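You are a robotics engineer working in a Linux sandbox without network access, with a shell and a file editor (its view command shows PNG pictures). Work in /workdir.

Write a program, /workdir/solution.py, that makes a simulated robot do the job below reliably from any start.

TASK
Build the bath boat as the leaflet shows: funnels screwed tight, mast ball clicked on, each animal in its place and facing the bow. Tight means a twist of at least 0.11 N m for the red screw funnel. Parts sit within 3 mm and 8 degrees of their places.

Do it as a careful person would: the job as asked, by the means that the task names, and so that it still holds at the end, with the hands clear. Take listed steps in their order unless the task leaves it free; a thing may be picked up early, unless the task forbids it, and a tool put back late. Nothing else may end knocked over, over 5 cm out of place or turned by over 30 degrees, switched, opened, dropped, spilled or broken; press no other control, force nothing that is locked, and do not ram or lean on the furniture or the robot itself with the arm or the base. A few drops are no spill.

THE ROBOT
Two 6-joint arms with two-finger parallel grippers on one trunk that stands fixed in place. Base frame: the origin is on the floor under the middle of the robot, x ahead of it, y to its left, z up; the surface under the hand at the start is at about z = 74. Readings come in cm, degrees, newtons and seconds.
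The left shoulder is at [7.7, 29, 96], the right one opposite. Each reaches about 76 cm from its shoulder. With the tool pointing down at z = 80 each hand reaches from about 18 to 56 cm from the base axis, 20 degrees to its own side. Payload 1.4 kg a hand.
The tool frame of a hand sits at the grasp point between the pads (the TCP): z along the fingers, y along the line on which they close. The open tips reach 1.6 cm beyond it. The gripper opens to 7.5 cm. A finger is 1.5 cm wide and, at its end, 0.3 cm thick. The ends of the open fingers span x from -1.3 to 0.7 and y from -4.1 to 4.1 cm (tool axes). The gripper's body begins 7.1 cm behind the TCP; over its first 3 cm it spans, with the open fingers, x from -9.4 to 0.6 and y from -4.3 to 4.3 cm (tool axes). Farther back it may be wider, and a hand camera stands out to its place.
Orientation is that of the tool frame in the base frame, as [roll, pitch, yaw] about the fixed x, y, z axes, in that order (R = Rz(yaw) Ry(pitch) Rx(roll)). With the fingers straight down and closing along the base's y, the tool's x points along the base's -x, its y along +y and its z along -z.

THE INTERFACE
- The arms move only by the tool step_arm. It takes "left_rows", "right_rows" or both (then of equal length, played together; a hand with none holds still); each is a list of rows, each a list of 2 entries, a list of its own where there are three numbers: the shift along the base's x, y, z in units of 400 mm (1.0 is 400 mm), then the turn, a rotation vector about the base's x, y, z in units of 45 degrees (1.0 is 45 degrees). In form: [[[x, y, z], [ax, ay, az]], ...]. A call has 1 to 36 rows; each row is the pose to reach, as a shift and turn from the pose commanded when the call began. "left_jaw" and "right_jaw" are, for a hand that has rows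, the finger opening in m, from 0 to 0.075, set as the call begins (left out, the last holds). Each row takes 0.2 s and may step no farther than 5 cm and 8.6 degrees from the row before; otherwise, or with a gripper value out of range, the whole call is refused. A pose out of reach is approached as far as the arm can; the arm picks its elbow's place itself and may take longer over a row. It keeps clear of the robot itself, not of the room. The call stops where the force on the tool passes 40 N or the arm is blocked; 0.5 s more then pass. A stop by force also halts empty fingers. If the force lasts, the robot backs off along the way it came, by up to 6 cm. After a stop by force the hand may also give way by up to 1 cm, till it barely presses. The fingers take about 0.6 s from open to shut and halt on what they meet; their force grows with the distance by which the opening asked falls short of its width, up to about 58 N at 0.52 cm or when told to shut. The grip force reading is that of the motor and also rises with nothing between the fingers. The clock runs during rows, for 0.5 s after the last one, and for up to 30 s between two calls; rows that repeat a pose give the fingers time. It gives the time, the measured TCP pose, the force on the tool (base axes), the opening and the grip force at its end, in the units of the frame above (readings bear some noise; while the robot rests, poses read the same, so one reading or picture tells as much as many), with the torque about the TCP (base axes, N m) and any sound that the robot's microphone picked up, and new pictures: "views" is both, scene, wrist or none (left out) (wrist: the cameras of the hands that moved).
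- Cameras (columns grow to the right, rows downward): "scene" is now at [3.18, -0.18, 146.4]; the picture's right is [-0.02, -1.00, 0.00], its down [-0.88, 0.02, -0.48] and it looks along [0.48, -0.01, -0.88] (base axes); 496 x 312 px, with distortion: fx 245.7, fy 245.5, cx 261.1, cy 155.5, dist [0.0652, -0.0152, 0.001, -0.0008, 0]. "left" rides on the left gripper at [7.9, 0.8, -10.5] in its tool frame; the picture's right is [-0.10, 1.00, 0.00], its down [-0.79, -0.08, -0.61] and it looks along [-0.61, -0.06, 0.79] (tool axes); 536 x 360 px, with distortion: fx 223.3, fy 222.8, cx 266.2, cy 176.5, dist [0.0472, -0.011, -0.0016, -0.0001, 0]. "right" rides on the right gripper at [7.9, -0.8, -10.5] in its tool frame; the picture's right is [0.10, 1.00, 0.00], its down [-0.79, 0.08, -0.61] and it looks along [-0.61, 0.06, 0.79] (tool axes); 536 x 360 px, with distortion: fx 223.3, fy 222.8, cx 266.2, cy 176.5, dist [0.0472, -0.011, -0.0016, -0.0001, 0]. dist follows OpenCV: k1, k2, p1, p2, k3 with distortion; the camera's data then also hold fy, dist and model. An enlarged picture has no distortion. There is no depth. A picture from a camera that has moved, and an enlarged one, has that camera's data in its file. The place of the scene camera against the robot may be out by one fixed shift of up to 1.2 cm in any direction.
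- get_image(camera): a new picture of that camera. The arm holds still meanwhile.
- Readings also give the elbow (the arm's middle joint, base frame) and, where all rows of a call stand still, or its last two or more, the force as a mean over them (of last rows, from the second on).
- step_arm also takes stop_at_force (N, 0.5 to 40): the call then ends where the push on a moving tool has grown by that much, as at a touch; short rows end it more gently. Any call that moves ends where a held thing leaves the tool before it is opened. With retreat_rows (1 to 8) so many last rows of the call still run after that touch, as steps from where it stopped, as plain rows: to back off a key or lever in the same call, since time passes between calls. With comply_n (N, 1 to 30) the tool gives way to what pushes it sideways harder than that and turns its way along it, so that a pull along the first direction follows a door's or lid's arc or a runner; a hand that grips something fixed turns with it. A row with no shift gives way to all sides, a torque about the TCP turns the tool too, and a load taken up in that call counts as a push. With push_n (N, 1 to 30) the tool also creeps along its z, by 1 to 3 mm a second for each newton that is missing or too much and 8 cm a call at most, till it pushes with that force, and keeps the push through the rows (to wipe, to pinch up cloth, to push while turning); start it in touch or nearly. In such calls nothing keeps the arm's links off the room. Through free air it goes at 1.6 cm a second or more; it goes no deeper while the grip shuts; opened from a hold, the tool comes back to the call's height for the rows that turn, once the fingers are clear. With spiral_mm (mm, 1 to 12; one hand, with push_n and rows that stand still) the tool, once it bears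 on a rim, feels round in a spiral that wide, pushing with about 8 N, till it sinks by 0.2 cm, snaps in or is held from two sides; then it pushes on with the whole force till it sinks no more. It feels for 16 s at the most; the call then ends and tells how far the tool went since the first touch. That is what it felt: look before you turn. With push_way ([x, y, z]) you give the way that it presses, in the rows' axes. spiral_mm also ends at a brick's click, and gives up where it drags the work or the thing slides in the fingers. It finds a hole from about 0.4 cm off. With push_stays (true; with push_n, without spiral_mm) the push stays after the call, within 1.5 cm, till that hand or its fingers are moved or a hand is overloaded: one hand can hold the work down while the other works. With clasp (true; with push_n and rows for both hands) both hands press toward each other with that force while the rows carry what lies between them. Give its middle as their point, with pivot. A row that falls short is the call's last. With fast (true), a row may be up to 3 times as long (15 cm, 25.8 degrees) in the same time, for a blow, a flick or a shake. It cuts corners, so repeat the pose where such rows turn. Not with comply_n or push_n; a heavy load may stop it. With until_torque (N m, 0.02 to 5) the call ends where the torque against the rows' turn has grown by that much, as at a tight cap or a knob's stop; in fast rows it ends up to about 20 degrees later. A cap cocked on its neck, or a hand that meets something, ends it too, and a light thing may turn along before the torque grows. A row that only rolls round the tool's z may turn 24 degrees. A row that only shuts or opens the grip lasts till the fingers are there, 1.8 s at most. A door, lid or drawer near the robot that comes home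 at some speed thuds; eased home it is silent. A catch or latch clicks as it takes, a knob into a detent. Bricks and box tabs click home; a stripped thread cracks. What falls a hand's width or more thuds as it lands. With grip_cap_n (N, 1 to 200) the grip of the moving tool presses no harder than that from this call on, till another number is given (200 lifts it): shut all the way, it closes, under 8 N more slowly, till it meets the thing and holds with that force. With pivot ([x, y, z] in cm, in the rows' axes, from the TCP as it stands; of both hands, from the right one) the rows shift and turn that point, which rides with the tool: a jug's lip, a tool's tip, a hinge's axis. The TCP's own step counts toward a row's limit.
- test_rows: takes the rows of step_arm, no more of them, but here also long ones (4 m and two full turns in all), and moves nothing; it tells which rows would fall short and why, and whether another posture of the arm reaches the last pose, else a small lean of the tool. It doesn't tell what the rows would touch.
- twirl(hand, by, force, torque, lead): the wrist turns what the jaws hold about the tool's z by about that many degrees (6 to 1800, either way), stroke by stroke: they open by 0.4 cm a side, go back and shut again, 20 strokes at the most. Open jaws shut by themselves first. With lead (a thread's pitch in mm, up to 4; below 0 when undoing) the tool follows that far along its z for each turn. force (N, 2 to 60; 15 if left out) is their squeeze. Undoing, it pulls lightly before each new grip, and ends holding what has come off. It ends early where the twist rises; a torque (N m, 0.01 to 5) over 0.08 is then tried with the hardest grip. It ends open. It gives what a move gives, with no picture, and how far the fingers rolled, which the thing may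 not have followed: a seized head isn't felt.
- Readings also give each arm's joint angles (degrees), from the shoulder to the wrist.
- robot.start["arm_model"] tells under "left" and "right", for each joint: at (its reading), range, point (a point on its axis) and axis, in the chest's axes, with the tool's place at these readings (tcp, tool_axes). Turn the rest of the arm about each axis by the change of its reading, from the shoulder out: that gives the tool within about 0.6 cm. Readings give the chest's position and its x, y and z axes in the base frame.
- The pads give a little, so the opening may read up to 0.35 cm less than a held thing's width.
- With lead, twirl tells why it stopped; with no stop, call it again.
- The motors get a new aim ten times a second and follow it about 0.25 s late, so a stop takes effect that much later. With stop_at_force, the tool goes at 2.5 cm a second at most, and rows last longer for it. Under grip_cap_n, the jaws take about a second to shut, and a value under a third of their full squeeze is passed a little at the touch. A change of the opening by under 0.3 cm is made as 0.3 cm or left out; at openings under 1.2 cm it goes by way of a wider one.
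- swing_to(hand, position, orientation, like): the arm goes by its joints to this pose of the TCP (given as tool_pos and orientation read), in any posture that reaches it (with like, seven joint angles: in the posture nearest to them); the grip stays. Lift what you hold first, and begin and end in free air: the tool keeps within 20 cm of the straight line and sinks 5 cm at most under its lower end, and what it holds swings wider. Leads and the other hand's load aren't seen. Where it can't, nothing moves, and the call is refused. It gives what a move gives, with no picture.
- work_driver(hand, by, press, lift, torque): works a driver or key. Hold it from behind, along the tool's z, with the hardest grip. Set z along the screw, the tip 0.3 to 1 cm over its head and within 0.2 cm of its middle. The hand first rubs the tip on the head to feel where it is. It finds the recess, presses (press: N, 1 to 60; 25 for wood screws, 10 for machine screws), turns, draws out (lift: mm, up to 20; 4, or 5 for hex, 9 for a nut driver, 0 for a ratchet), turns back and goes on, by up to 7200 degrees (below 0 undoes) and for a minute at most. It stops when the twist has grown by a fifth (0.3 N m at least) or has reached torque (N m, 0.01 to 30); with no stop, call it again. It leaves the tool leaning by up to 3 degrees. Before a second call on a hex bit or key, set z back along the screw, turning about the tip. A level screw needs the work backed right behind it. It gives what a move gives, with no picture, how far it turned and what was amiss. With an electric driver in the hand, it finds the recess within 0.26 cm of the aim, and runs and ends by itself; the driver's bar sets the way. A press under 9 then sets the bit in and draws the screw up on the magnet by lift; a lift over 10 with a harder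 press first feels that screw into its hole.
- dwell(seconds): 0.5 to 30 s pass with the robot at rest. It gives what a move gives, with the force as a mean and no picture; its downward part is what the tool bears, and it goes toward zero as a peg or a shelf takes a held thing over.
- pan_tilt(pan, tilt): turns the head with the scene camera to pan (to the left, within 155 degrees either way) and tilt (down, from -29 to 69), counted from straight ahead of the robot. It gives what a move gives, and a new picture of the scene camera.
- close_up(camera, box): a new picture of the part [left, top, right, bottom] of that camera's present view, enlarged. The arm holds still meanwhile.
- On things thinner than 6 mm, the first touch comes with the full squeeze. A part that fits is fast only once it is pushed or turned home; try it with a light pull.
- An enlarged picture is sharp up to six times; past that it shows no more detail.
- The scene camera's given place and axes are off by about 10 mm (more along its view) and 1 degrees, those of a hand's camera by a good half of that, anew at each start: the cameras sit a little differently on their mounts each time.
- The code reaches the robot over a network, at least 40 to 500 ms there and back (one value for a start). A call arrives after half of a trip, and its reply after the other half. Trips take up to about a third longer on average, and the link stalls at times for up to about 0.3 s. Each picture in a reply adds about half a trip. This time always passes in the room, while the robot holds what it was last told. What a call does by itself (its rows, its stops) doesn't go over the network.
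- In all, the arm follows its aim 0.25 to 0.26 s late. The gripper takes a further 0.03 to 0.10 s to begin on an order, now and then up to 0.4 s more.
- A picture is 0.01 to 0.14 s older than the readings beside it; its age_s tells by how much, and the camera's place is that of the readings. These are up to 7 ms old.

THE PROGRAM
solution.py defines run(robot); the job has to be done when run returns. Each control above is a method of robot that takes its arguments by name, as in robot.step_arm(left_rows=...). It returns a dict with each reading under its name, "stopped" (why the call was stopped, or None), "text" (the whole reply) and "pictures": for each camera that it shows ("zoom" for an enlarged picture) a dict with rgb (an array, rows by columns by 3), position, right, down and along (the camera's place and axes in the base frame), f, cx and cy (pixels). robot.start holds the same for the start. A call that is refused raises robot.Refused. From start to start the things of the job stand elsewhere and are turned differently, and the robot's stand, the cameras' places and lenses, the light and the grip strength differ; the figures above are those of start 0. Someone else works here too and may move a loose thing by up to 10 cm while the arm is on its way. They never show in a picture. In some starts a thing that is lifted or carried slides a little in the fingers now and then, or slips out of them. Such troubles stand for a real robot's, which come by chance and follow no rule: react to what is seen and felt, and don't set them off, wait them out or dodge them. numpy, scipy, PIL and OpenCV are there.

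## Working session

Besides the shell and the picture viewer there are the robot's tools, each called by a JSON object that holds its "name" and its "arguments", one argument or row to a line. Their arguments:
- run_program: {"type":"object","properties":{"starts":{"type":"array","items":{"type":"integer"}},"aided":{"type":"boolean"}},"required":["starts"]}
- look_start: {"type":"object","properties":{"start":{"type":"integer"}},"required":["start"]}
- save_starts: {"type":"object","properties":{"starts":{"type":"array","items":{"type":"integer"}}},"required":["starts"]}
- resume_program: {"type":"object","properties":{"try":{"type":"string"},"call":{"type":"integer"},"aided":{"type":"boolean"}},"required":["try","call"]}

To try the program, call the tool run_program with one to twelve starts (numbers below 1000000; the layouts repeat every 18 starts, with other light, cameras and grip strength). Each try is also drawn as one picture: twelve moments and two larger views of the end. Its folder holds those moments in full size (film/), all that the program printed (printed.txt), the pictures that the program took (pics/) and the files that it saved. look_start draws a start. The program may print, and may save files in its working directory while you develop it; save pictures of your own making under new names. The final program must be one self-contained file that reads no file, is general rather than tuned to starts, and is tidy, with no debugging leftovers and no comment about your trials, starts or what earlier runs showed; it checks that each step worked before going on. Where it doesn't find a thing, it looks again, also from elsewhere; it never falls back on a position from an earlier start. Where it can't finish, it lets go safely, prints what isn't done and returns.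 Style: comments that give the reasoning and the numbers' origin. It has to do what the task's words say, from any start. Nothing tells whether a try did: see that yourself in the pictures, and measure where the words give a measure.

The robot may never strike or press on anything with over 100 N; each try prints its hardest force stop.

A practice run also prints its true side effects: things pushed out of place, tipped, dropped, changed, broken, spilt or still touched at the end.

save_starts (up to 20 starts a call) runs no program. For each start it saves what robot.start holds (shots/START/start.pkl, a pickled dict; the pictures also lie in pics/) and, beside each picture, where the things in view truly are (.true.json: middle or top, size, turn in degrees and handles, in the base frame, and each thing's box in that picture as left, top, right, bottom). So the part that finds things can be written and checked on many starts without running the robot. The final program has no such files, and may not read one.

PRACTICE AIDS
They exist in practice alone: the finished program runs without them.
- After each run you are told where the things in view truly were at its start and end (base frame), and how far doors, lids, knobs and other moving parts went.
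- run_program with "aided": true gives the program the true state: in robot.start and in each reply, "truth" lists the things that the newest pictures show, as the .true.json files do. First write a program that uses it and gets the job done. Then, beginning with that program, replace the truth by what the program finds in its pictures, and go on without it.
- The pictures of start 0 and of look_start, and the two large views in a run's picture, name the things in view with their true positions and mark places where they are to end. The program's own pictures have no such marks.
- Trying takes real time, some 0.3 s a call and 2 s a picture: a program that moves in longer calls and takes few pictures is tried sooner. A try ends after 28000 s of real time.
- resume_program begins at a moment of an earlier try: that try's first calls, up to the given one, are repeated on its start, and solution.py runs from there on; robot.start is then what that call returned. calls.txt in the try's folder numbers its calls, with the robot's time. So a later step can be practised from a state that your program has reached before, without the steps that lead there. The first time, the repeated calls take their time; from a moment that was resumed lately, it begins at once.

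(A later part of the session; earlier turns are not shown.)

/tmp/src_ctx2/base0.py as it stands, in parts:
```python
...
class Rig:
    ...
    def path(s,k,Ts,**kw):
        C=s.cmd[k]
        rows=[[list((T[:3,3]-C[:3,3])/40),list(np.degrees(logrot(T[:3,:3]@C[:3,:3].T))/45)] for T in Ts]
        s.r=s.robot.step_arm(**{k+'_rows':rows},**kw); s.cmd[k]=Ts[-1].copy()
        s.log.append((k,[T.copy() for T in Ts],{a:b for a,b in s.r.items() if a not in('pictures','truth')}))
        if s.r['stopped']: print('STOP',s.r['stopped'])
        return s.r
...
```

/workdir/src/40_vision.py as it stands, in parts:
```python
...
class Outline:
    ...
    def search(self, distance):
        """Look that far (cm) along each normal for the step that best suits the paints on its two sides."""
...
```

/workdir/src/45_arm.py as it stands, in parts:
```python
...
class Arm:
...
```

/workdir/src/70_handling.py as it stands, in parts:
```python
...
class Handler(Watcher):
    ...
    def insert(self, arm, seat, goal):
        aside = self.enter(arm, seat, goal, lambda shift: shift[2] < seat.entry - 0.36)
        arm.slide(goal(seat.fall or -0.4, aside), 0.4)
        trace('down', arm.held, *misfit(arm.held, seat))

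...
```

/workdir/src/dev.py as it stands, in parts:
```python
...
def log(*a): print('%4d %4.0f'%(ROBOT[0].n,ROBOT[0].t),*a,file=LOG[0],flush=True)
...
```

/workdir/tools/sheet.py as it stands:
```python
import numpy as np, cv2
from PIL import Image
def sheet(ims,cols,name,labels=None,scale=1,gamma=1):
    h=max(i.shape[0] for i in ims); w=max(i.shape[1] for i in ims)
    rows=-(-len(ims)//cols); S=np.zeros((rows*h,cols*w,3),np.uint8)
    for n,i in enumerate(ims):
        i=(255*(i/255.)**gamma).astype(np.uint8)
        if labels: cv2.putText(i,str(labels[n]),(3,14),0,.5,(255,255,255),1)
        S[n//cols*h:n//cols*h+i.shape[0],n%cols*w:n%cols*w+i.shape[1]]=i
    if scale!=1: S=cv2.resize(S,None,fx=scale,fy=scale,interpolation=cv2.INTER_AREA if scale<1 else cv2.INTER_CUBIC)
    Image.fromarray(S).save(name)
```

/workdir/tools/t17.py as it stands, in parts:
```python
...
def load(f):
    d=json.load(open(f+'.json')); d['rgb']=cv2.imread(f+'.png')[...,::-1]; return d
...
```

View /workdir/pics/a.png

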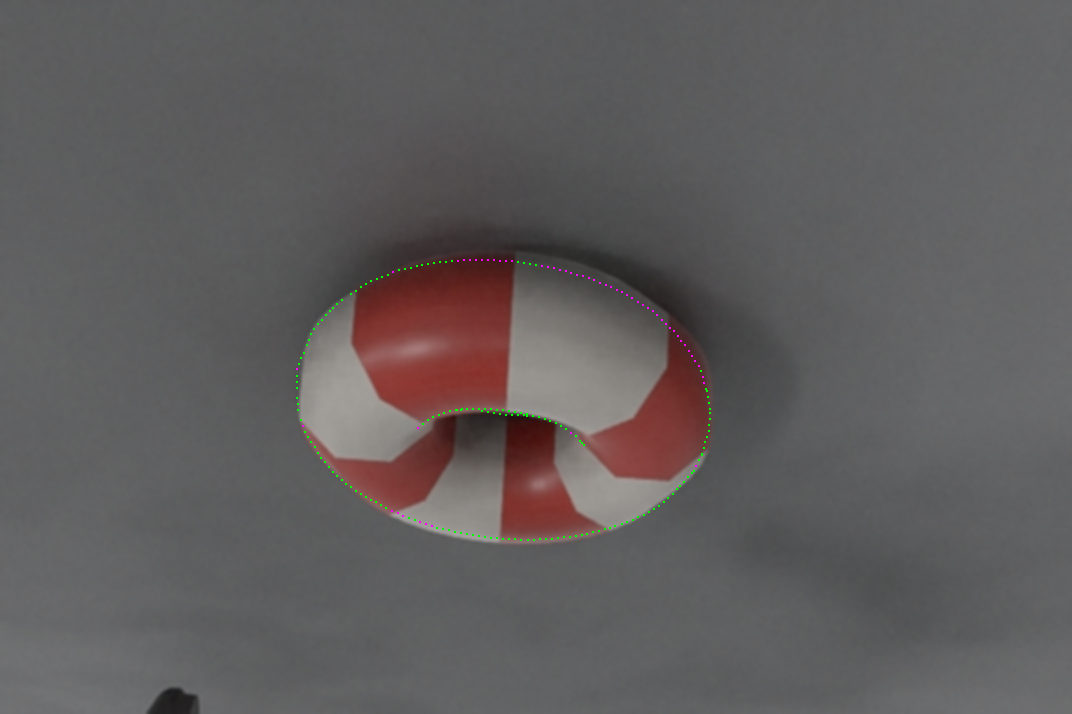

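```bash
cd /workdir; f(){ grep -v "stroke" runs/024_start$1/log.txt | cut -c1-160 | sed -n "/===== $2 /,/===== $3 /p"; }; f 19 15 16 | head -32; echo; f 26 16 17 | head -22; f 32 14 15 | head -8; f 28 18 19 | grep -v "slid\|load" | head -40; python -c "
import pickle; s=pickle.load(open('shots/0/start.pkl','rb')); m=s['arm_model']['left']; print(m['range'],m['at'])"
```

```text
 637  905 ===== 15 lion body
 643  915 refind lion body 0.97 [0.38 0.3  0.  ] [-0.   0.   0.7]
 647  923 grip lion body right 2.91 tilt 50.00 miss [-0.27  0.16 -0.13] width 2.80 2.69 [ 5. 74. 33. 25. -7. -8.]
 650  926 load lion body 0.86
 650  926 stopover lion body [32.15 21.   74.  ] y75.0 l0.0 inf 2.74
 655  937 load lion body 0.80
 662  945 confirm lion body [ 0.94 -0.22  0.  ] 0.00 0.28 0.71
 667  959 refind lion body 0.92 [-0.09 -0.33  0.  ] [ 0.  -0.  12.7]
 671  967 grip lion body left 2.63 tilt 12.00 miss [-0.07 -0.08  0.06] width 2.80 2.69 [-13.  37.  97.  58.   4. -22.]
 674  969 load lion body 0.67
 680  981 slid? lion body 0.42 [ 0.01 -0.04  0.06] [-1.7  0.9  9.4]
 680  981 slid? lion body 0.38 [ 1.03  0.01 -0.12] [-0.3 10.7  0.9]
 680  981 slid? lion body 0.42 [ 1.04  0.   -0.1 ] [-0.7 13.9  0.8]
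 680  981 slid? lion body 0.52 [-0.54 -0.16 -0.03] [  3.  -13.    2.9]
 680  981 slid? lion body 0.50 [ 0.99 -0.06  0.12] [ 0.9 18.2  2.8]
 680  981 slid? lion body 0.54 [-1.42 -0.05 -0.33  0.02 -0.62 -0.02]
 680  981 load lion body 0.52
 680  981 measure lion body [ 0.15 -0.59  1.53] 13.65 -3.80 ['0.55', '0.77', '0.97'] drift [-0.05  0.01 -0.12] [ 0.   0.2 -0. ]
 684  984 load lion body 0.50
 684  984 measure lion body [-0.07 -0.06  1.51] 0.40 -0.35 ['0.50', '0.75', '0.94'] drift [ 0.02 -0.05 -0.19] [ 0.1  0.3 -0. ]
 685  987 try lion body 0 [0.12 0.02 0.51] 0.42 -0.06 entry 0.90 aside [0. 0.] [0. 0.]
 686  988 down lion body [0.09 0.15 0.45] 1.18 -0.00
 691  992 locate lion body [-0.08 -2.65  1.06] y-89.8 l2.0 0.25 hull 0.90 [33.69 -6.67 74.  ] y-90.4 l0.0
 691  992 confirm lion body [-0.18  0.15  0.54] 2.04 0.25 0.25
 691  992 TROUBLE the lion body isn't where it was put
 696 1004 survey  MISSING ['lion body']
 696 1004 survey  MISSING ['lion body']
 698 1004 TROUBLE the lion body isn't to be seen
 700 1004 survey  MISSING ['lion body']
 700 1004 survey  MISSING ['lion body']
 702 1004 TROUBLE the lion body isn't to be seen
 704 1004 survey  MISSING ['lion body']

 745 1044 ===== 16 fox body
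 751 1055 refind fox body 0.85 [-0.08  0.04  0.  ] [-0.  -0.  -2.3]
 755 1064 grip fox body right 2.59 tilt 12.00 miss [-0.1   0.06  0.18] width 2.80 2.64 [  8.  66.  39.  78. -11.  84.]
 758 1066 load fox body 0.73
 763 1073 slid? fox body 0.51 [-0.02 -0.05  0.02] [ 0.7 -0.9 -0.5]
 763 1073 slid? fox body 0.51 [-0.08 -0.03  0.12] [ 0.6 -1.  -0.4]
 763 1073 slid? fox body 0.36 [0.03 0.11 0.14] [-4.7  1.5 10.3]
 763 1073 slid? fox body 0.46 [-0.19  0.01 -0.37] [ -2.2 -12.7  -1.6]
 763 1073 slid? fox body 0.24 [ 1.45 -0.    0.06] [ 0.7 32.3 16.2]
 763 1073 slid? fox body 0.38 [-0.73 -0.11 -0.89] [  1.1 -29.8  -0.4]
 763 1073 load fox body 0.50
 763 1073 measure fox body [0.08 0.3  1.94] 2.53 0.28 ['0.44', '0.80', '0.94'] drift [ 0.11  0.03 -0.08] [-0.1 -0.4 -0.2]
 767 1076 slid? fox body 0.36 [0.02 0.   0.07] [ 0.8  2.1 -2.2]
 767 1076 slid? fox body 0.40 [-0.03  0.01  0.15] [ 0.8  1.7 -2. ]
 767 1076 slid? fox body 0.35 [ 1.08 -0.39  0.09] [ 6.6 21.6  2.9]
 767 1076 slid? fox body 0.48 [-0.77 -0.38 -0.16] [  7.7 -17.9   3.9]
 767 1076 slid? fox body 0.37 [1.22 0.16 0.23] [-2.1 27.6 -3.8]
 767 1076 slid? fox body 0.42 [-1.35  0.18 -0.47 -0.01 -0.61 -0.09]
 767 1076 load fox body 0.48
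 767 1076 measure fox body [0.5  0.87 1.59] 21.04 -2.34 ['0.40', '0.75', '0.89'] drift [ 0.1   0.03 -0.08] [-0.2 -0.6 -0.2]
 771 1080 load fox body 0.51
 771 1080 measure fox body [ 0.29 -0.41  1.31] 1.73 -0.14 ['0.38', '0.72', '0.99'] drift [ 0.08  0.01 -0.07] [ 0.1 -0.6 -0.2]
 482  782 ===== 14 giraffe body
 489  804 refind giraffe body 0.58 [-0.01 -0.1   0.    0.   -0.    0.61]
 494  817 refind giraffe body 0.85 [-0.18 -0.18  0.  ] [ -0.    0.  -30.9]
 499  830 refind giraffe body 0.76 [0.03 0.21 0.  ] [ -0.    0.  -19.8]
 503  836 refind giraffe body 0.72 [ 0.04 -0.04  0.    0.   -0.    0.67]
 503  836 TROUBLE the giraffe body doesn't keep still
 511  852 refind giraffe body 0.86 [-0.2  -0.15  0.  ] [-0.   0.  -4.4]
 515  862 grip giraffe body right 1.95 tilt 11.99 miss [ 0.04  0.17 -0.2 ] width 2.80 2.70 [-24.  58.  54.  62. -12. 104.]
 722 1125 ===== 18 lion head
 728 1140 refind lion head 0.61 [0.08 0.05 0.  ] [0.  0.  0.1]
 732 1148 grip lion head right 0.06 tilt 0.00 miss [ 0.02 -0.1  -0.04] width 3.45 3.28 [ 17.  44.  82.  58.   0. -33.]
 740 1160 measure lion head [ 0.26 -0.15  1.84] 3.04 -0.29 ['0.58', '0.36', '0.83', '0.77'] drift [ 0.03 -0.03 -0.08] [ 0.1  0.1 -0.1]
 744 1164 measure lion head [0.   0.08 1.6 ] 0.69 0.46 ['0.56', '0.32', '0.81', '0.84'] drift [-0.02 -0.02 -0.08] [-0.   0.1 -0.1]
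 745 1168 try lion head 0 [ 0.12 -0.05  0.76] 0.38 -0.11 entry 0.88 aside [0. 0.] [0. 0.]
 748 1168 measure lion head [ 0.09 -0.    0.87] 0.61 0.06 ['0.52', '0.36', '0.80', '0.85'] drift [-0.01  0.01 -0.06] [ 0.   0.1 -0.1]
 749 1172 try lion head 1 [ 0.01 -0.05  0.94] 0.54 -0.26 entry 0.88 aside [-0.05  0.  ] [-0.  0.]
 752 1172 measure lion head [ 0.06 -0.12  0.92] 0.72 -0.53 ['0.46', '0.31', '0.82', '0.77'] drift [-0.02  0.01 -0.05] [-0.   0.  -0.1]
 753 1176 try lion head 2 [-0.03 -0.04  0.88] 0.42 0.08 entry 0.88 aside [-0.08  0.06] [ 0. -0.]
 756 1176 measure lion head [ 0.02 -0.09  0.9 ] 0.62 1.60 ['0.48', '0.31', '0.79', '0.85'] drift [-0.01 -0.03 -0.03] [-0.1  0.  -0.1]
 757 1179 try lion head 3 [-0.05  0.11  0.9 ] 0.29 -0.00 entry 0.88 aside [-0.09  0.11] [0.02 0.02]
 760 1179 measure lion head [-0.07  0.12  0.89] 0.60 -0.83 ['0.46', '0.23', '0.79', '0.85'] drift [ 0.01 -0.04 -0.04] [-0.2  0.1 -0.1]
 761 1183 try lion head 4 [-0.04 -0.03  0.88] 0.44 -0.02 entry 0.88 aside [-0.05  0.06] [-0.04 -0.01]
 764 1183 measure lion head [0.02 0.06 0.87] 1.18 0.12 ['0.50', '0.32', '0.84', '0.78'] drift [-0.01  0.02 -0.05] [-0.1  0.1 -0.1]
 765 1187 try lion head 5 [ 0.19 -0.05  0.8 ] 0.69 -0.17 entry 0.88 aside [-0.08  0.03] [ 0.04 -0.03]
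 768 1187 measure lion head [0.11 0.01 0.82] 1.64 0.60 ['0.45', '0.35', '0.80', '0.86'] drift [-0.01  0.06 -0.07] [-0.1  0.1 -0.2]
 769 1191 try lion head 6 [-0.2  -0.02  0.96] 0.42 0.04 entry 0.88 aside [-0.12  0.01] [-0.02  0.06]
 772 1191 measure lion head [-0.12 -0.13  0.94] 0.68 0.48 ['0.47', '0.26', '0.81', '0.81'] drift [-0.02  0.01 -0.06] [-0.3  0.1 -0.1]
 773 1195 try lion head 7 [-0.15 -0.03  0.9 ] 0.50 0.00 entry 0.88 aside [-0.06  0.11] [-0.03 -0.06]
 776 1195 measure lion head [-0.17 -0.05  0.91] 0.96 -0.78 ['0.48', '0.31', '0.79', '0.80'] drift [ 0.03 -0.02 -0.04] [-0.3  0.1 -0.1]
 777 1199 try lion head 8 [ 0.29 -0.04  0.67] 0.67 0.03 entry 0.88 aside [0.01 0.1 ] [0.07 0.03]
 780 1199 measure lion head [0.16 0.04 0.62] 1.46 1.62 ['0.45', '0.32', '0.79', '0.81'] drift [-0.08  0.04 -0.26] [-0.5  0.3  0.3]
 781 1202 try lion head 9 [-0.2   0.1   0.88] 0.51 0.00 entry 0.88 aside [-0.04  0.1 ] [-0.07  0.03]
 784 1202 measure lion head [-0.21 -0.03  1.02] 0.62 -1.32 ['0.46', '0.38', '0.78', '0.83'] drift [ 0.01 -0.   -0.04] [-0.3  0.2 -0.2]
 785 1206 try lion head 10 [ 0.19 -0.1   0.56] 0.41 -0.12 entry 0.88 aside [0.04 0.13] [ 0.04 -0.08]
 788 1206 measure lion head [0.22 0.02 0.65] 1.34 0.14 ['0.40', '0.36', '0.82', '0.74'] drift [-0.02  0.03 -0.12] [-0.4  0.3 -0. ]
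 789 1210 try lion head 11 [0.02 0.05 0.4 ] 0.46 -0.10 entry 0.88 aside [-0.06  0.08] [0.03 0.09]
 790 1212 down lion head [0.15 0.05 0.29] 0.59 -0.09
 795 1216 locate lion head [ 0.17 -0.37  3.64] y2.1 l2.3 0.45 hull 0.80 [34.64 -3.5  74.  ] y-89.2 l0.0
 795 1216 confirm lion head [ 0.17 -0.37 -0.06] 2.29 2.09 0.45
 795 1216 TROUBLE the lion head isn't where it was put
 799 1224 survey  MISSING ['lion head']
 799 1224 survey  MISSING ['lion head']
 801 1224 TROUBLE the lion head isn't to be seen
 803 1224 survey  MISSING ['lion head']
 803 1224 survey  MISSING ['lion head']
 805 1224 TROUBLE the lion head isn't to be seen
 807 1224 survey  MISSING ['lion head']
 807 1224 survey  MISSING ['lion head']
[[-148.0, 173.0], [-88.0, 118.0], [0.0, 0.0], [2.0, 175.0], [-88.0, 88.0], [2.0, 178.0], [-118.0, 118.0]] [31.23, 16.21, 0.0, 81.01, 82.5, 90.55, 31.13]
```

```bash
cd /workdir; python - <<'E'
import cv2,numpy as np,glob
fs=['024_start19/fits/0684_measure','024_start26/fits/0763_measure','024_start28/fits/0752_measure','024_start24/fits/07[78]?_measure']
ims=[cv2.imread(sorted(glob.glob('runs/'+f+'.jpg'))[0]) for f in fs]
cv2.imwrite('pics/a.png',np.vstack(ims))
E
```

```text
(no output)
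```

View /workdir/pics/a.png

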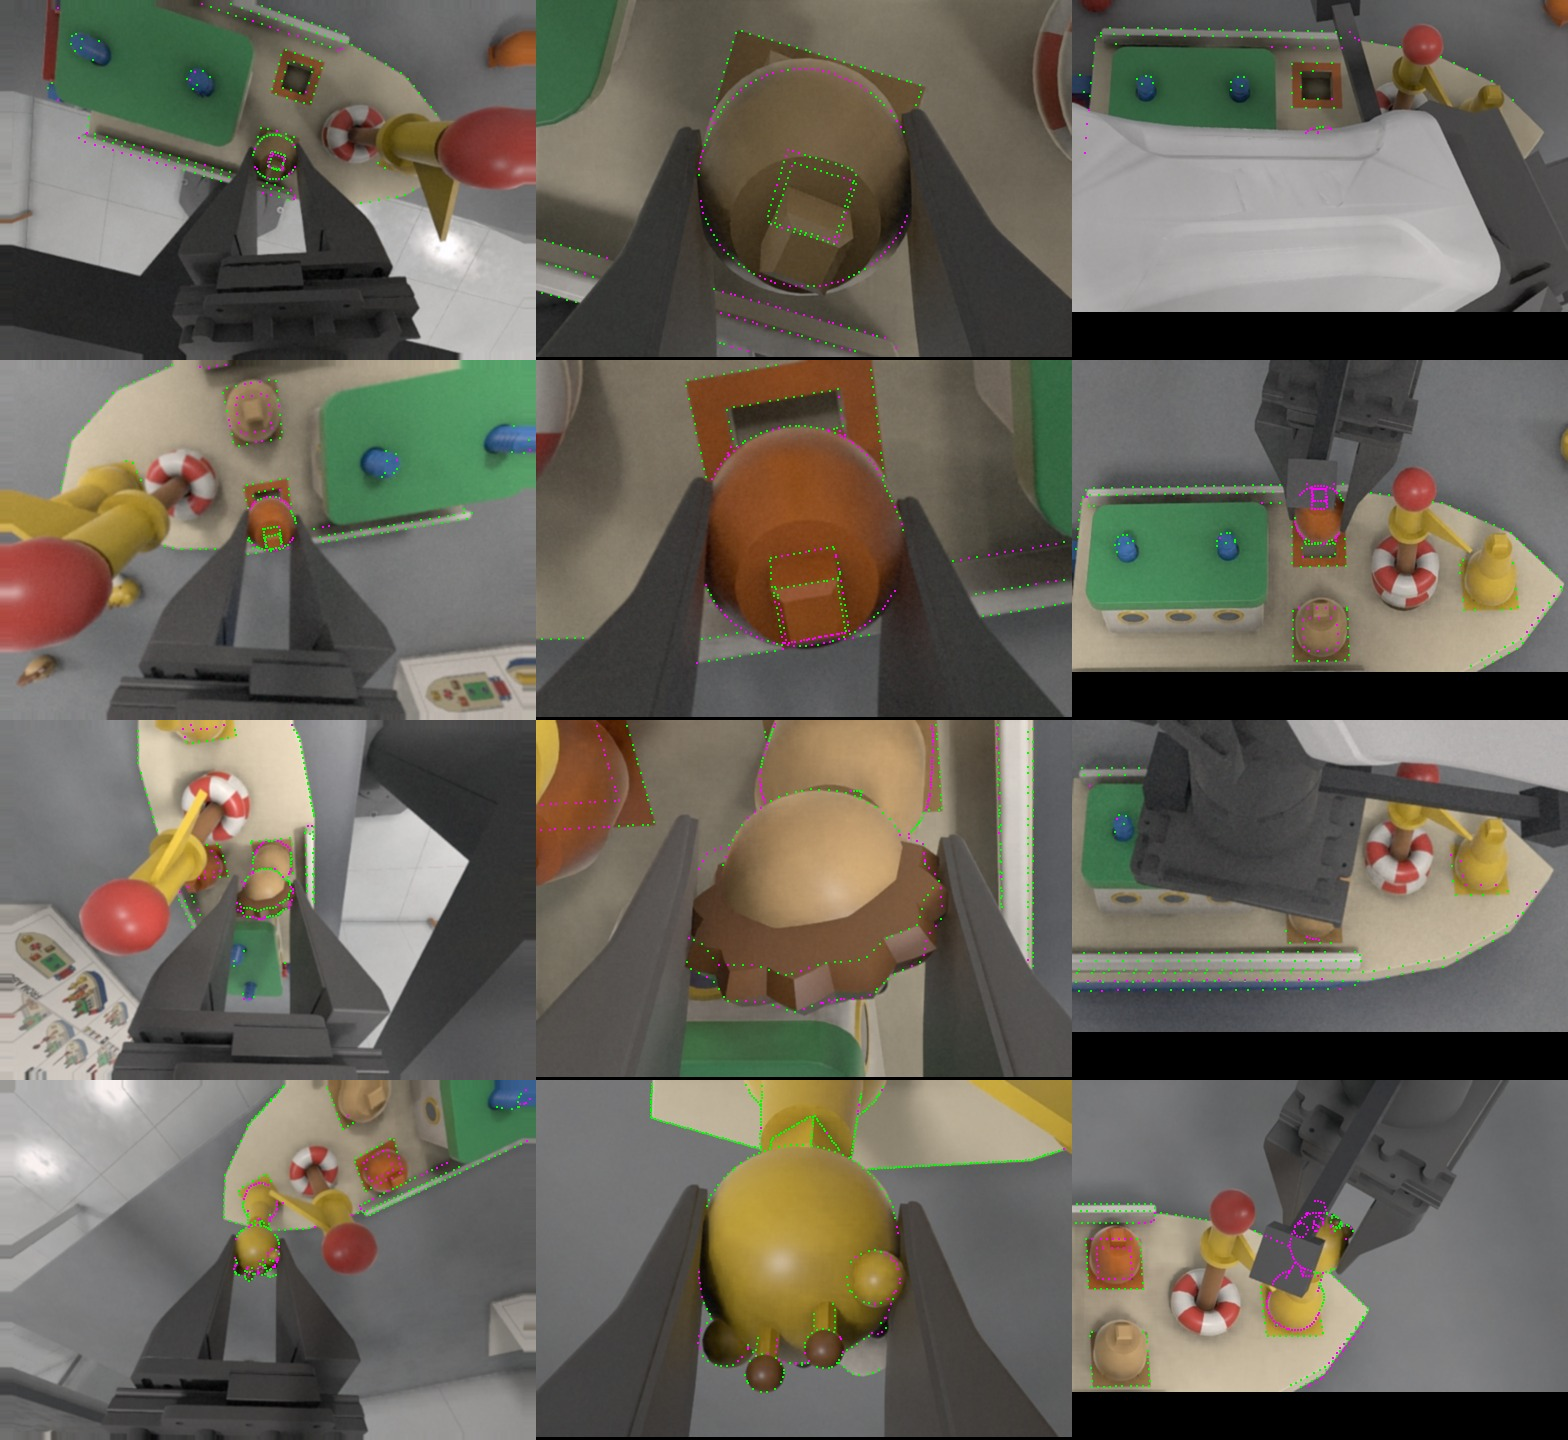

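```bash
cd /workdir; python - <<'E'
import json,glob,collections
S=collections.defaultdict(set)
for f in glob.glob('shots/*/pics/000_*.true.json'):
    for t in json.load(open(f))['things']: S[t['name']].add((tuple(t['size']),t['centre'][2]))
for k,v in S.items(): print(k,sorted(v)[:3])
t=json.load(open('shots/0/pics/000_scene.true.json')); print({k:v for k,v in t.items() if k!='things'}); print(t['things'][-1])
E
cat tools/refine.py | head -60; cat tools/t12.py | head -40
```

```text
blue boat hull [((32.5, 12.0, 12.3), 80.1)]
steel ballast bar [((5.0, 2.2, 1.6), 74.8)]
red paddle wheel [((4.8, 8.6, 4.2), 76.1)]
cream boat deck [((28.0, 12.0, 2.8), 75.4)]
white boat cabin [((8.8, 5.2, 4.0), 76.0)]
green cabin roof [((9.6, 5.8, 1.0), 74.5)]
brown boat mast [((2.8, 2.8, 12.7), 80.3)]
striped lifebuoy [((3.4, 3.4, 1.2), 74.6)]
yellow pennant [((4.8, 2.0, 3.0), 75.5)]
giraffe body [((2.8, 2.8, 6.9), 77.4)]
giraffe head [((3.6, 2.8, 3.5), 75.8)]
lion body [((2.8, 2.8, 4.7), 76.3)]
lion head [((3.1, 3.4, 3.6), 75.8)]
fox body [((2.8, 2.8, 4.7), 76.3)]
fox head [((3.8, 2.8, 3.4), 75.7)]
red screw funnel [((2.3, 2.3, 3.6), 75.8)]
{'time_s': 0.0}
{'name': 'fox head', 'centre': [66.9, -38.8, 75.7], 'size': [3.8, 2.8, 3.4], 'yaw': 4.0, 'tilt': 0, 'foot_top_z': [74.0, 77.4], 'box': [349, 90, 358, 98]}
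# refine two-decimal literals of one shape function. obs: list of dict(pics=[Picture], part=Frame(with doubt), others=[Frame], arg=())
from fake import *
import re, lib
PAT=re.compile(r'(?<![\w.])\d+\.\d\d(?!\d)')
def refine(fn,obs,reaches=(8,8,6,6,4,4,3,3,3),write=False,sd=.08):
    path='/workdir/src/25_shapes.py'; src=open(path).read(); a=src.index('def '+fn+'('); b=src.find('\n\n\n',a); b=len(src) if b<0 else b; text=src[a:b]
    x0=np.array([float(v) for v in PAT.findall(text)]); x=x0.copy()
    def code(x,f='%.6f'): it=iter(x); return PAT.sub(lambda m:f%next(it),text)
    def make(x,arg): g=dict(vars(lib)); exec(code(x),g); return g[fn](*arg)
    for o in obs:
        fr=[f for it in [o['part']]+[p.frame for p in o['pics']] for f in it.lineage()]; o['free']=[f for f in dict.fromkeys(fr) if f.doubt is not None]; o['prior']=[f.local.copy() for f in o['free']]
    for reach in reaches:
        S={};D={}
        for arg in {o['arg'] for o in obs}:
            S[arg]=make(x,arg); D[arg]=np.array([(make(x+1e-3*e,arg).vertices-S[arg].vertices)/1e-3 for e in np.eye(len(x))])
        HH=np.eye(len(x))/sd**2; gg=(x0-x)/sd**2; back=[]; sup=[]
        for o in obs:
            t=o['part']; t.shape=S[o['arg']]; F=Fit.__new__(Fit); F.free=o['free']; F.prior=o['prior']; n=6*len(F.free)
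            H=np.zeros((n+len(x),)*2); g=np.zeros(len(H)); H[:n,:n],g[:n]=F.prior_equations(); F.outlines=[]
            for p in o['pics']:
                ol=Outline(p,t,[t]+o['others'],260)
                if len(ol.points)<5: continue
                k=max(1,p.f/length(t.T[:3,3]-p.frame.T[:3,3])/20); ol.search(int(reach*k)); F.outlines.append(ol)
                J,r,w=F.equations(ol,reach*k*.6); slope=ol.residuals()[2]@t.T[:3,:3]; e=t.shape.edges[ol.edge]; sh=ol.share[:,None]
                J=np.column_stack([J,np.einsum('pnk,nk->np',D[o['arg']][:,e[:,0]]*(1-sh)+D[o['arg']][:,e[:,1]]*sh,slope)])
                H+=J.T@(J*w[:,None]); g+=J.T@(r*w)
            Hi=np.linalg.inv(H[:n,:n]); HH+=H[n:,n:]-H[n:,:n]@Hi@H[:n,n:]; gg+=g[n:]-H[n:,:n]@Hi@g[:n]; back.append((Hi,g[:n],H[:n,n:])); o['out']=F.outlines; sup.append(F.support(t)[0])
        dx=np.linalg.solve(HH,gg); x+=dx
        for o,(Hi,g,B) in zip(obs,back):
            for f,d in zip(o['free'],(Hi@(g-B@dx)).reshape(-1,6)): f.local=nudged(f.local,d)
    s=np.sqrt(np.diag(np.linalg.inv(HH)))
    print(fn,len(obs),'support %.2f'%np.mean(sup),' '.join('%.2f>%.2f(%d)'%(a,b,c*100+.5) for a,b,c in zip(x0,x,s) if abs(a-b)>.014))
    if write: open(path,'w').write(src[:a]+code(np.abs(x),'%.2f')+src[b:])
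def show(obs,n=12,size=240):
    ims=[]
    for o in obs[:n]:
        for ol in o['out']:
            p=ol.picture; px=p.project(apply(o['part'].T,o['part'].shape.vertices)); c=(px.min(0)+px.max(0))/2; h=np.ptp(px,axis=0).max()*.55; z=size/2/h
            M=np.array([[z,0,size/2-c[0]*z],[0,z,size/2-c[1]*z]]); im=(255*(np.clip(cv2.warpAffine(p.rgb,M,(size,size),flags=cv2.INTER_CUBIC),0,255)/255)**.7).astype(np.uint8)
            r=ol.residuals()[0]; ok=(abs(r)<2.5*ol.tolerance())&(ol.weight>.2)
            for (u,v),k in zip(p.project(apply(o['part'].T,ol.points))*z+M[:,2],ok): im[max(int(v+.5),0):int(v+1.5),max(int(u+.5),0):int(u+1.5)]=(0,255,0) if k else (255,0,255)
            ims.append(im)
    return ims
from refine import *
from scipy.optimize import least_squares
lib.trace=lambda *a:0
K=all_kinds()
if not os.path.exists('scenes.pkl'):
  out={}
  for n in(0,1,4,5,7,11,15):
    R=Fake(n); cam=Frame(camera_pose(R.full)); eye=Eye(R,'scene',cam,R.full); parts=[Part(k,K[k]) for k in list(K)+['funnel','buoy']]; survey(eye,parts,[])
    tr=[true_pose(t) for t in truth(n) if NAMES.get(t['name'],t['name']) in K]
    pairs=[(eye.lens.project(p.T[:3,3]),T[:3,3]) for p in parts if p.known for k,T in tr if k==p.name and length(T[:3,3]-p.T[:3,3])<4]; C0=cam.local.copy()
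    def res(x): cam.local=nudged(C0,x); return np.r_[np.ravel([eye.lens.project(X)-u for u,X in pairs])/.2,x[:3],x[3:]*57]
    x=least_squares(res,np.zeros(6),loss='soft_l1').x; res(x)
    found=[(p.name,p.T[:3,3].copy(),yaw_of(p.T)) for p in parts if p.known and p.name in('funnel','ball') and not any(k==p.name and length(T[:3,3]-p.T[:3,3])<4 for k,T in tr)]
    for k,X,y in found: cam1=cam.local; cam.local=C0; u=eye.lens.project(X); cam.local=cam1; tr.append((k,pose(eye.lens.on_plane(u,74))))
    th=[Frame(T,doubt=on_table(.06,.5),shape=K[k].shape,name=k) for k,T in tr]; cam.doubt=spread(.5,.5)
    pic=Picture(dict(rgb=R.big,f=R.F,cx=R.c[0],cy=R.c[1]),cam,eye.balance); Fit([pic],th,[],(8,5,3))
    d=difference(cam.local,C0); print(n,d[:3],np.degrees(d[3:])); out[n]=(cam.local,[(t.name,t.local) for t in th])
  pickle.dump(out,open('scenes.pkl','wb'))
def scene_obs():
  O={}
  for n,(C,th) in pickle.load(open('scenes.pkl','rb')).items():
    R=Fake(n); bal=colour_balance(R.full['rgb']); cam=Frame(C); fr=[Frame(T,doubt=on_table(.3,3),shape=K[k].shape,name=k) for k,T in th]
    for t in fr:
        px=apply(inverse(C)@t.T,t.shape.vertices); px=px[:,:2]/px[:,2:]*R.F+R.c; lo=np.maximum(px.min(0)-25,0).astype(int); hi=(px.max(0)+25).astype(int)
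        pic=Picture(dict(rgb=R.big[lo[1]:hi[1],lo[0]:hi[0]],f=R.F,cx=R.c[0]-lo[0],cy=R.c[1]-lo[1]),cam,bal); w=t.name.split()
        O.setdefault(w[-1],[]).append(dict(pics=[pic],part=t,others=[Frame(f.local,shape=f.shape) for f in fr if f is not t],arg=tuple(w[:-1])))
  return O
if __name__=='__main__':
  O=scene_obs(); ims=[]
  for k in [a for a in sys.argv[1:] if a!='w']: refine(k+'_shape',O[k],write='w' in sys.argv,sd=.15); ims+=show(O[k],6 if k in('head','body') else 3)
  sheet(ims,6,'pics/a.png')
```

```bash
cd /workdir; cat > tools/picmap.py <<'E'
import glob,re
def picmap(d):
    calls=[int(l.split()[0]) for l in open(d+'/calls.txt') if re.search('close_up|get_image|pan_tilt',l)]
    files=[f[:-4] for f in sorted(glob.glob(d+'/pics/*.png'),key=lambda f:int(f.split('/')[-1].split('_')[0])) if '/000_' not in f]
    assert len(calls)==len(files),(len(calls),len(files))
    return dict(zip(calls,files))
E
python - <<'E'
import sys; sys.path.insert(0,'tools')
from picmap import *
import cv2,numpy as np,json
out=[]
for d in sorted(glob.glob('runs/024_*')):
    m=picmap(d)
    for l in open(d+'/log.txt'):
        w=l.split()
        if len(w)>4 and w[2]=='refind' and w[4] in('body','head') and int(w[0]) in m:
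            j=json.load(open(m[int(w[0])]+'.json'))
            if j['position'][2]<100: out.append((w[3]+' '+w[4],j['along'][2],m[int(w[0])]))
ims=[]
for k,n in (('lion body',2),('giraffe body',2),('fox body',2),('lion head',1),('giraffe head',1)):
    c=sorted([o for o in out if o[0]==k],key=lambda o:-o[1])[:n]; print(c)
    ims+=[cv2.imread(o[2]+'.png')[:,88:448] for o in c]
ims=[(255*(i/255)**.7).astype(np.uint8) for i in ims]
cv2.imwrite('pics/a.png',np.vstack([np.hstack(ims[:4]),np.hstack(ims[4:8])]))
E
```

```text
[('lion body', -0.0729, 'runs/024_start19/pics/696_zoom'), ('lion body', -0.4074, 'runs/024_start26/pics/764_zoom')]
[('giraffe body', -0.0258, 'runs/024_start23/pics/557_zoom'), ('giraffe body', -0.7772, 'runs/024_start19/pics/602_zoom')]
[('fox body', 0.1056, 'runs/024_start24/pics/743_zoom'), ('fox body', 0.1017, 'runs/024_start24/pics/765_zoom')]
[('lion head', -0.8182, 'runs/024_start28/pics/785_zoom')]
[('giraffe head', -0.7779, 'runs/024_start24/pics/824_zoom')]
```

View /workdir/pics/a.png

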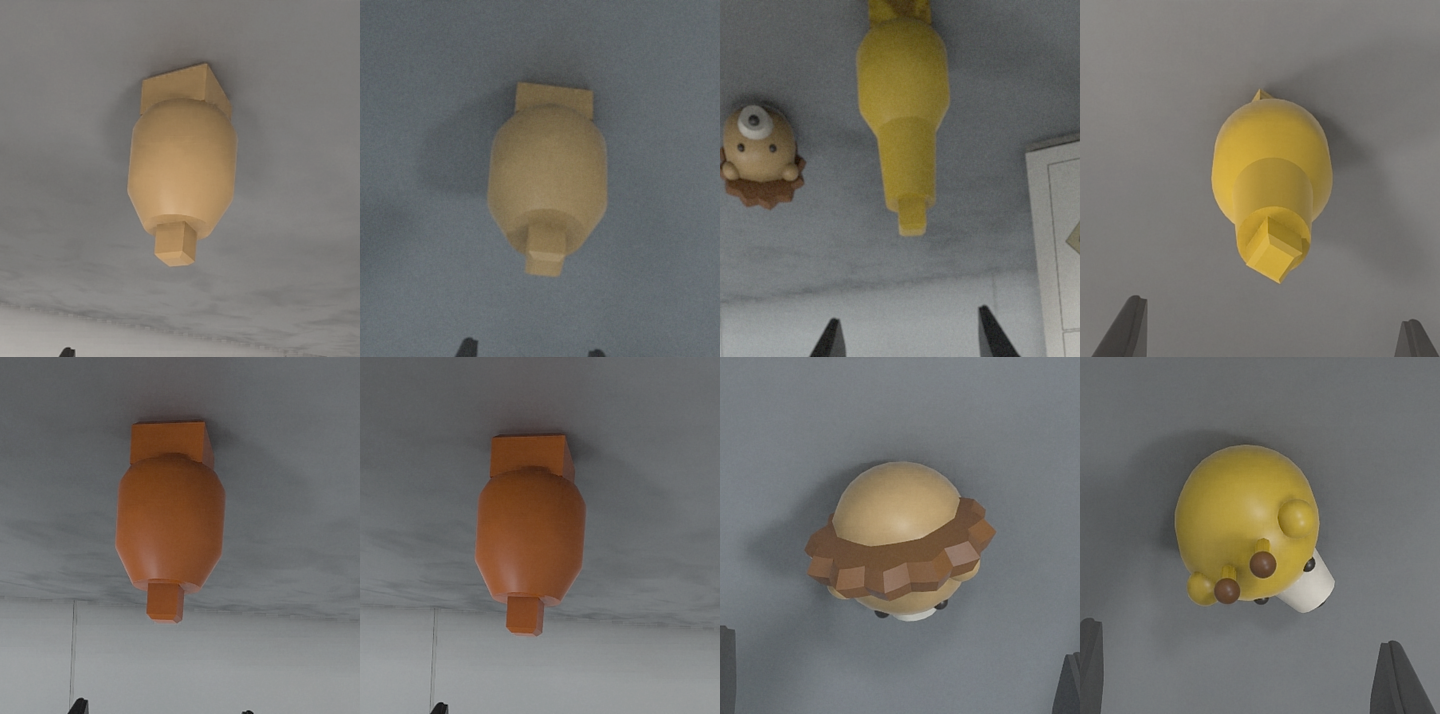

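```bash
cd /workdir; python - <<'E'
import sys; sys.path.insert(0,'tools')
from lib import *
class R: pass
for n in (0,5):
    R.start=pickle.load(open(f'shots/{n}/start.pkl','rb')); a=Arm(R,'left'); print(np.degrees(a.q), R.start['left_joint angles'])
E
grep -h "out of reach, app" -B3 runs/024_start19/log.txt | cut -c1-260
```

```text
[-31.23  16.28  67.13  96.32  -0.52 -31.13] [31.2, 16.2, 0.0, 81.0, 82.5, 90.5, 31.1]
[-28.84  11.95  71.78  96.03   0.66 -28.64] [28.9, 12.0, 0.0, 85.4, 82.4, 89.4, 28.7]
 596  844 slid? giraffe body 0.51 [-3.96 -0.59 -2.54  0.03 -0.7   0.08]
 596  844 load giraffe body 0.51
 596  844 measure giraffe body [1.23 4.55 3.04] 40.62 -4.61 ['0.33', '0.79', '0.61'] drift [ 0.11  0.03 -0.02] [ 0.3 -0.6 -0.2]
 597  846   REPLY right hand out of reach, approached as far as the arm can: row 2 (row 2: joint 4 at its end (1 is at the shoulder); short by 0.4 cm and 3.0 degrees)
--
 728 1034 slid? fox body 0.41 [-1.37  0.14 -0.42 -0.03 -0.62 -0.02]
 728 1034 load fox body 0.48
 728 1034 measure fox body [0.01 0.59 1.72] 17.60 2.41 ['0.39', '0.78', '0.75'] drift [ 0.13 -0.03 -0.09] [ 0.3 -0.3 -0.2]
 729 1036   REPLY right hand out of reach, approached as far as the arm can: row 3 (row 3: joint 4 at its end (1 is at the shoulder); short by 0.3 cm and 4.0 degrees)
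```

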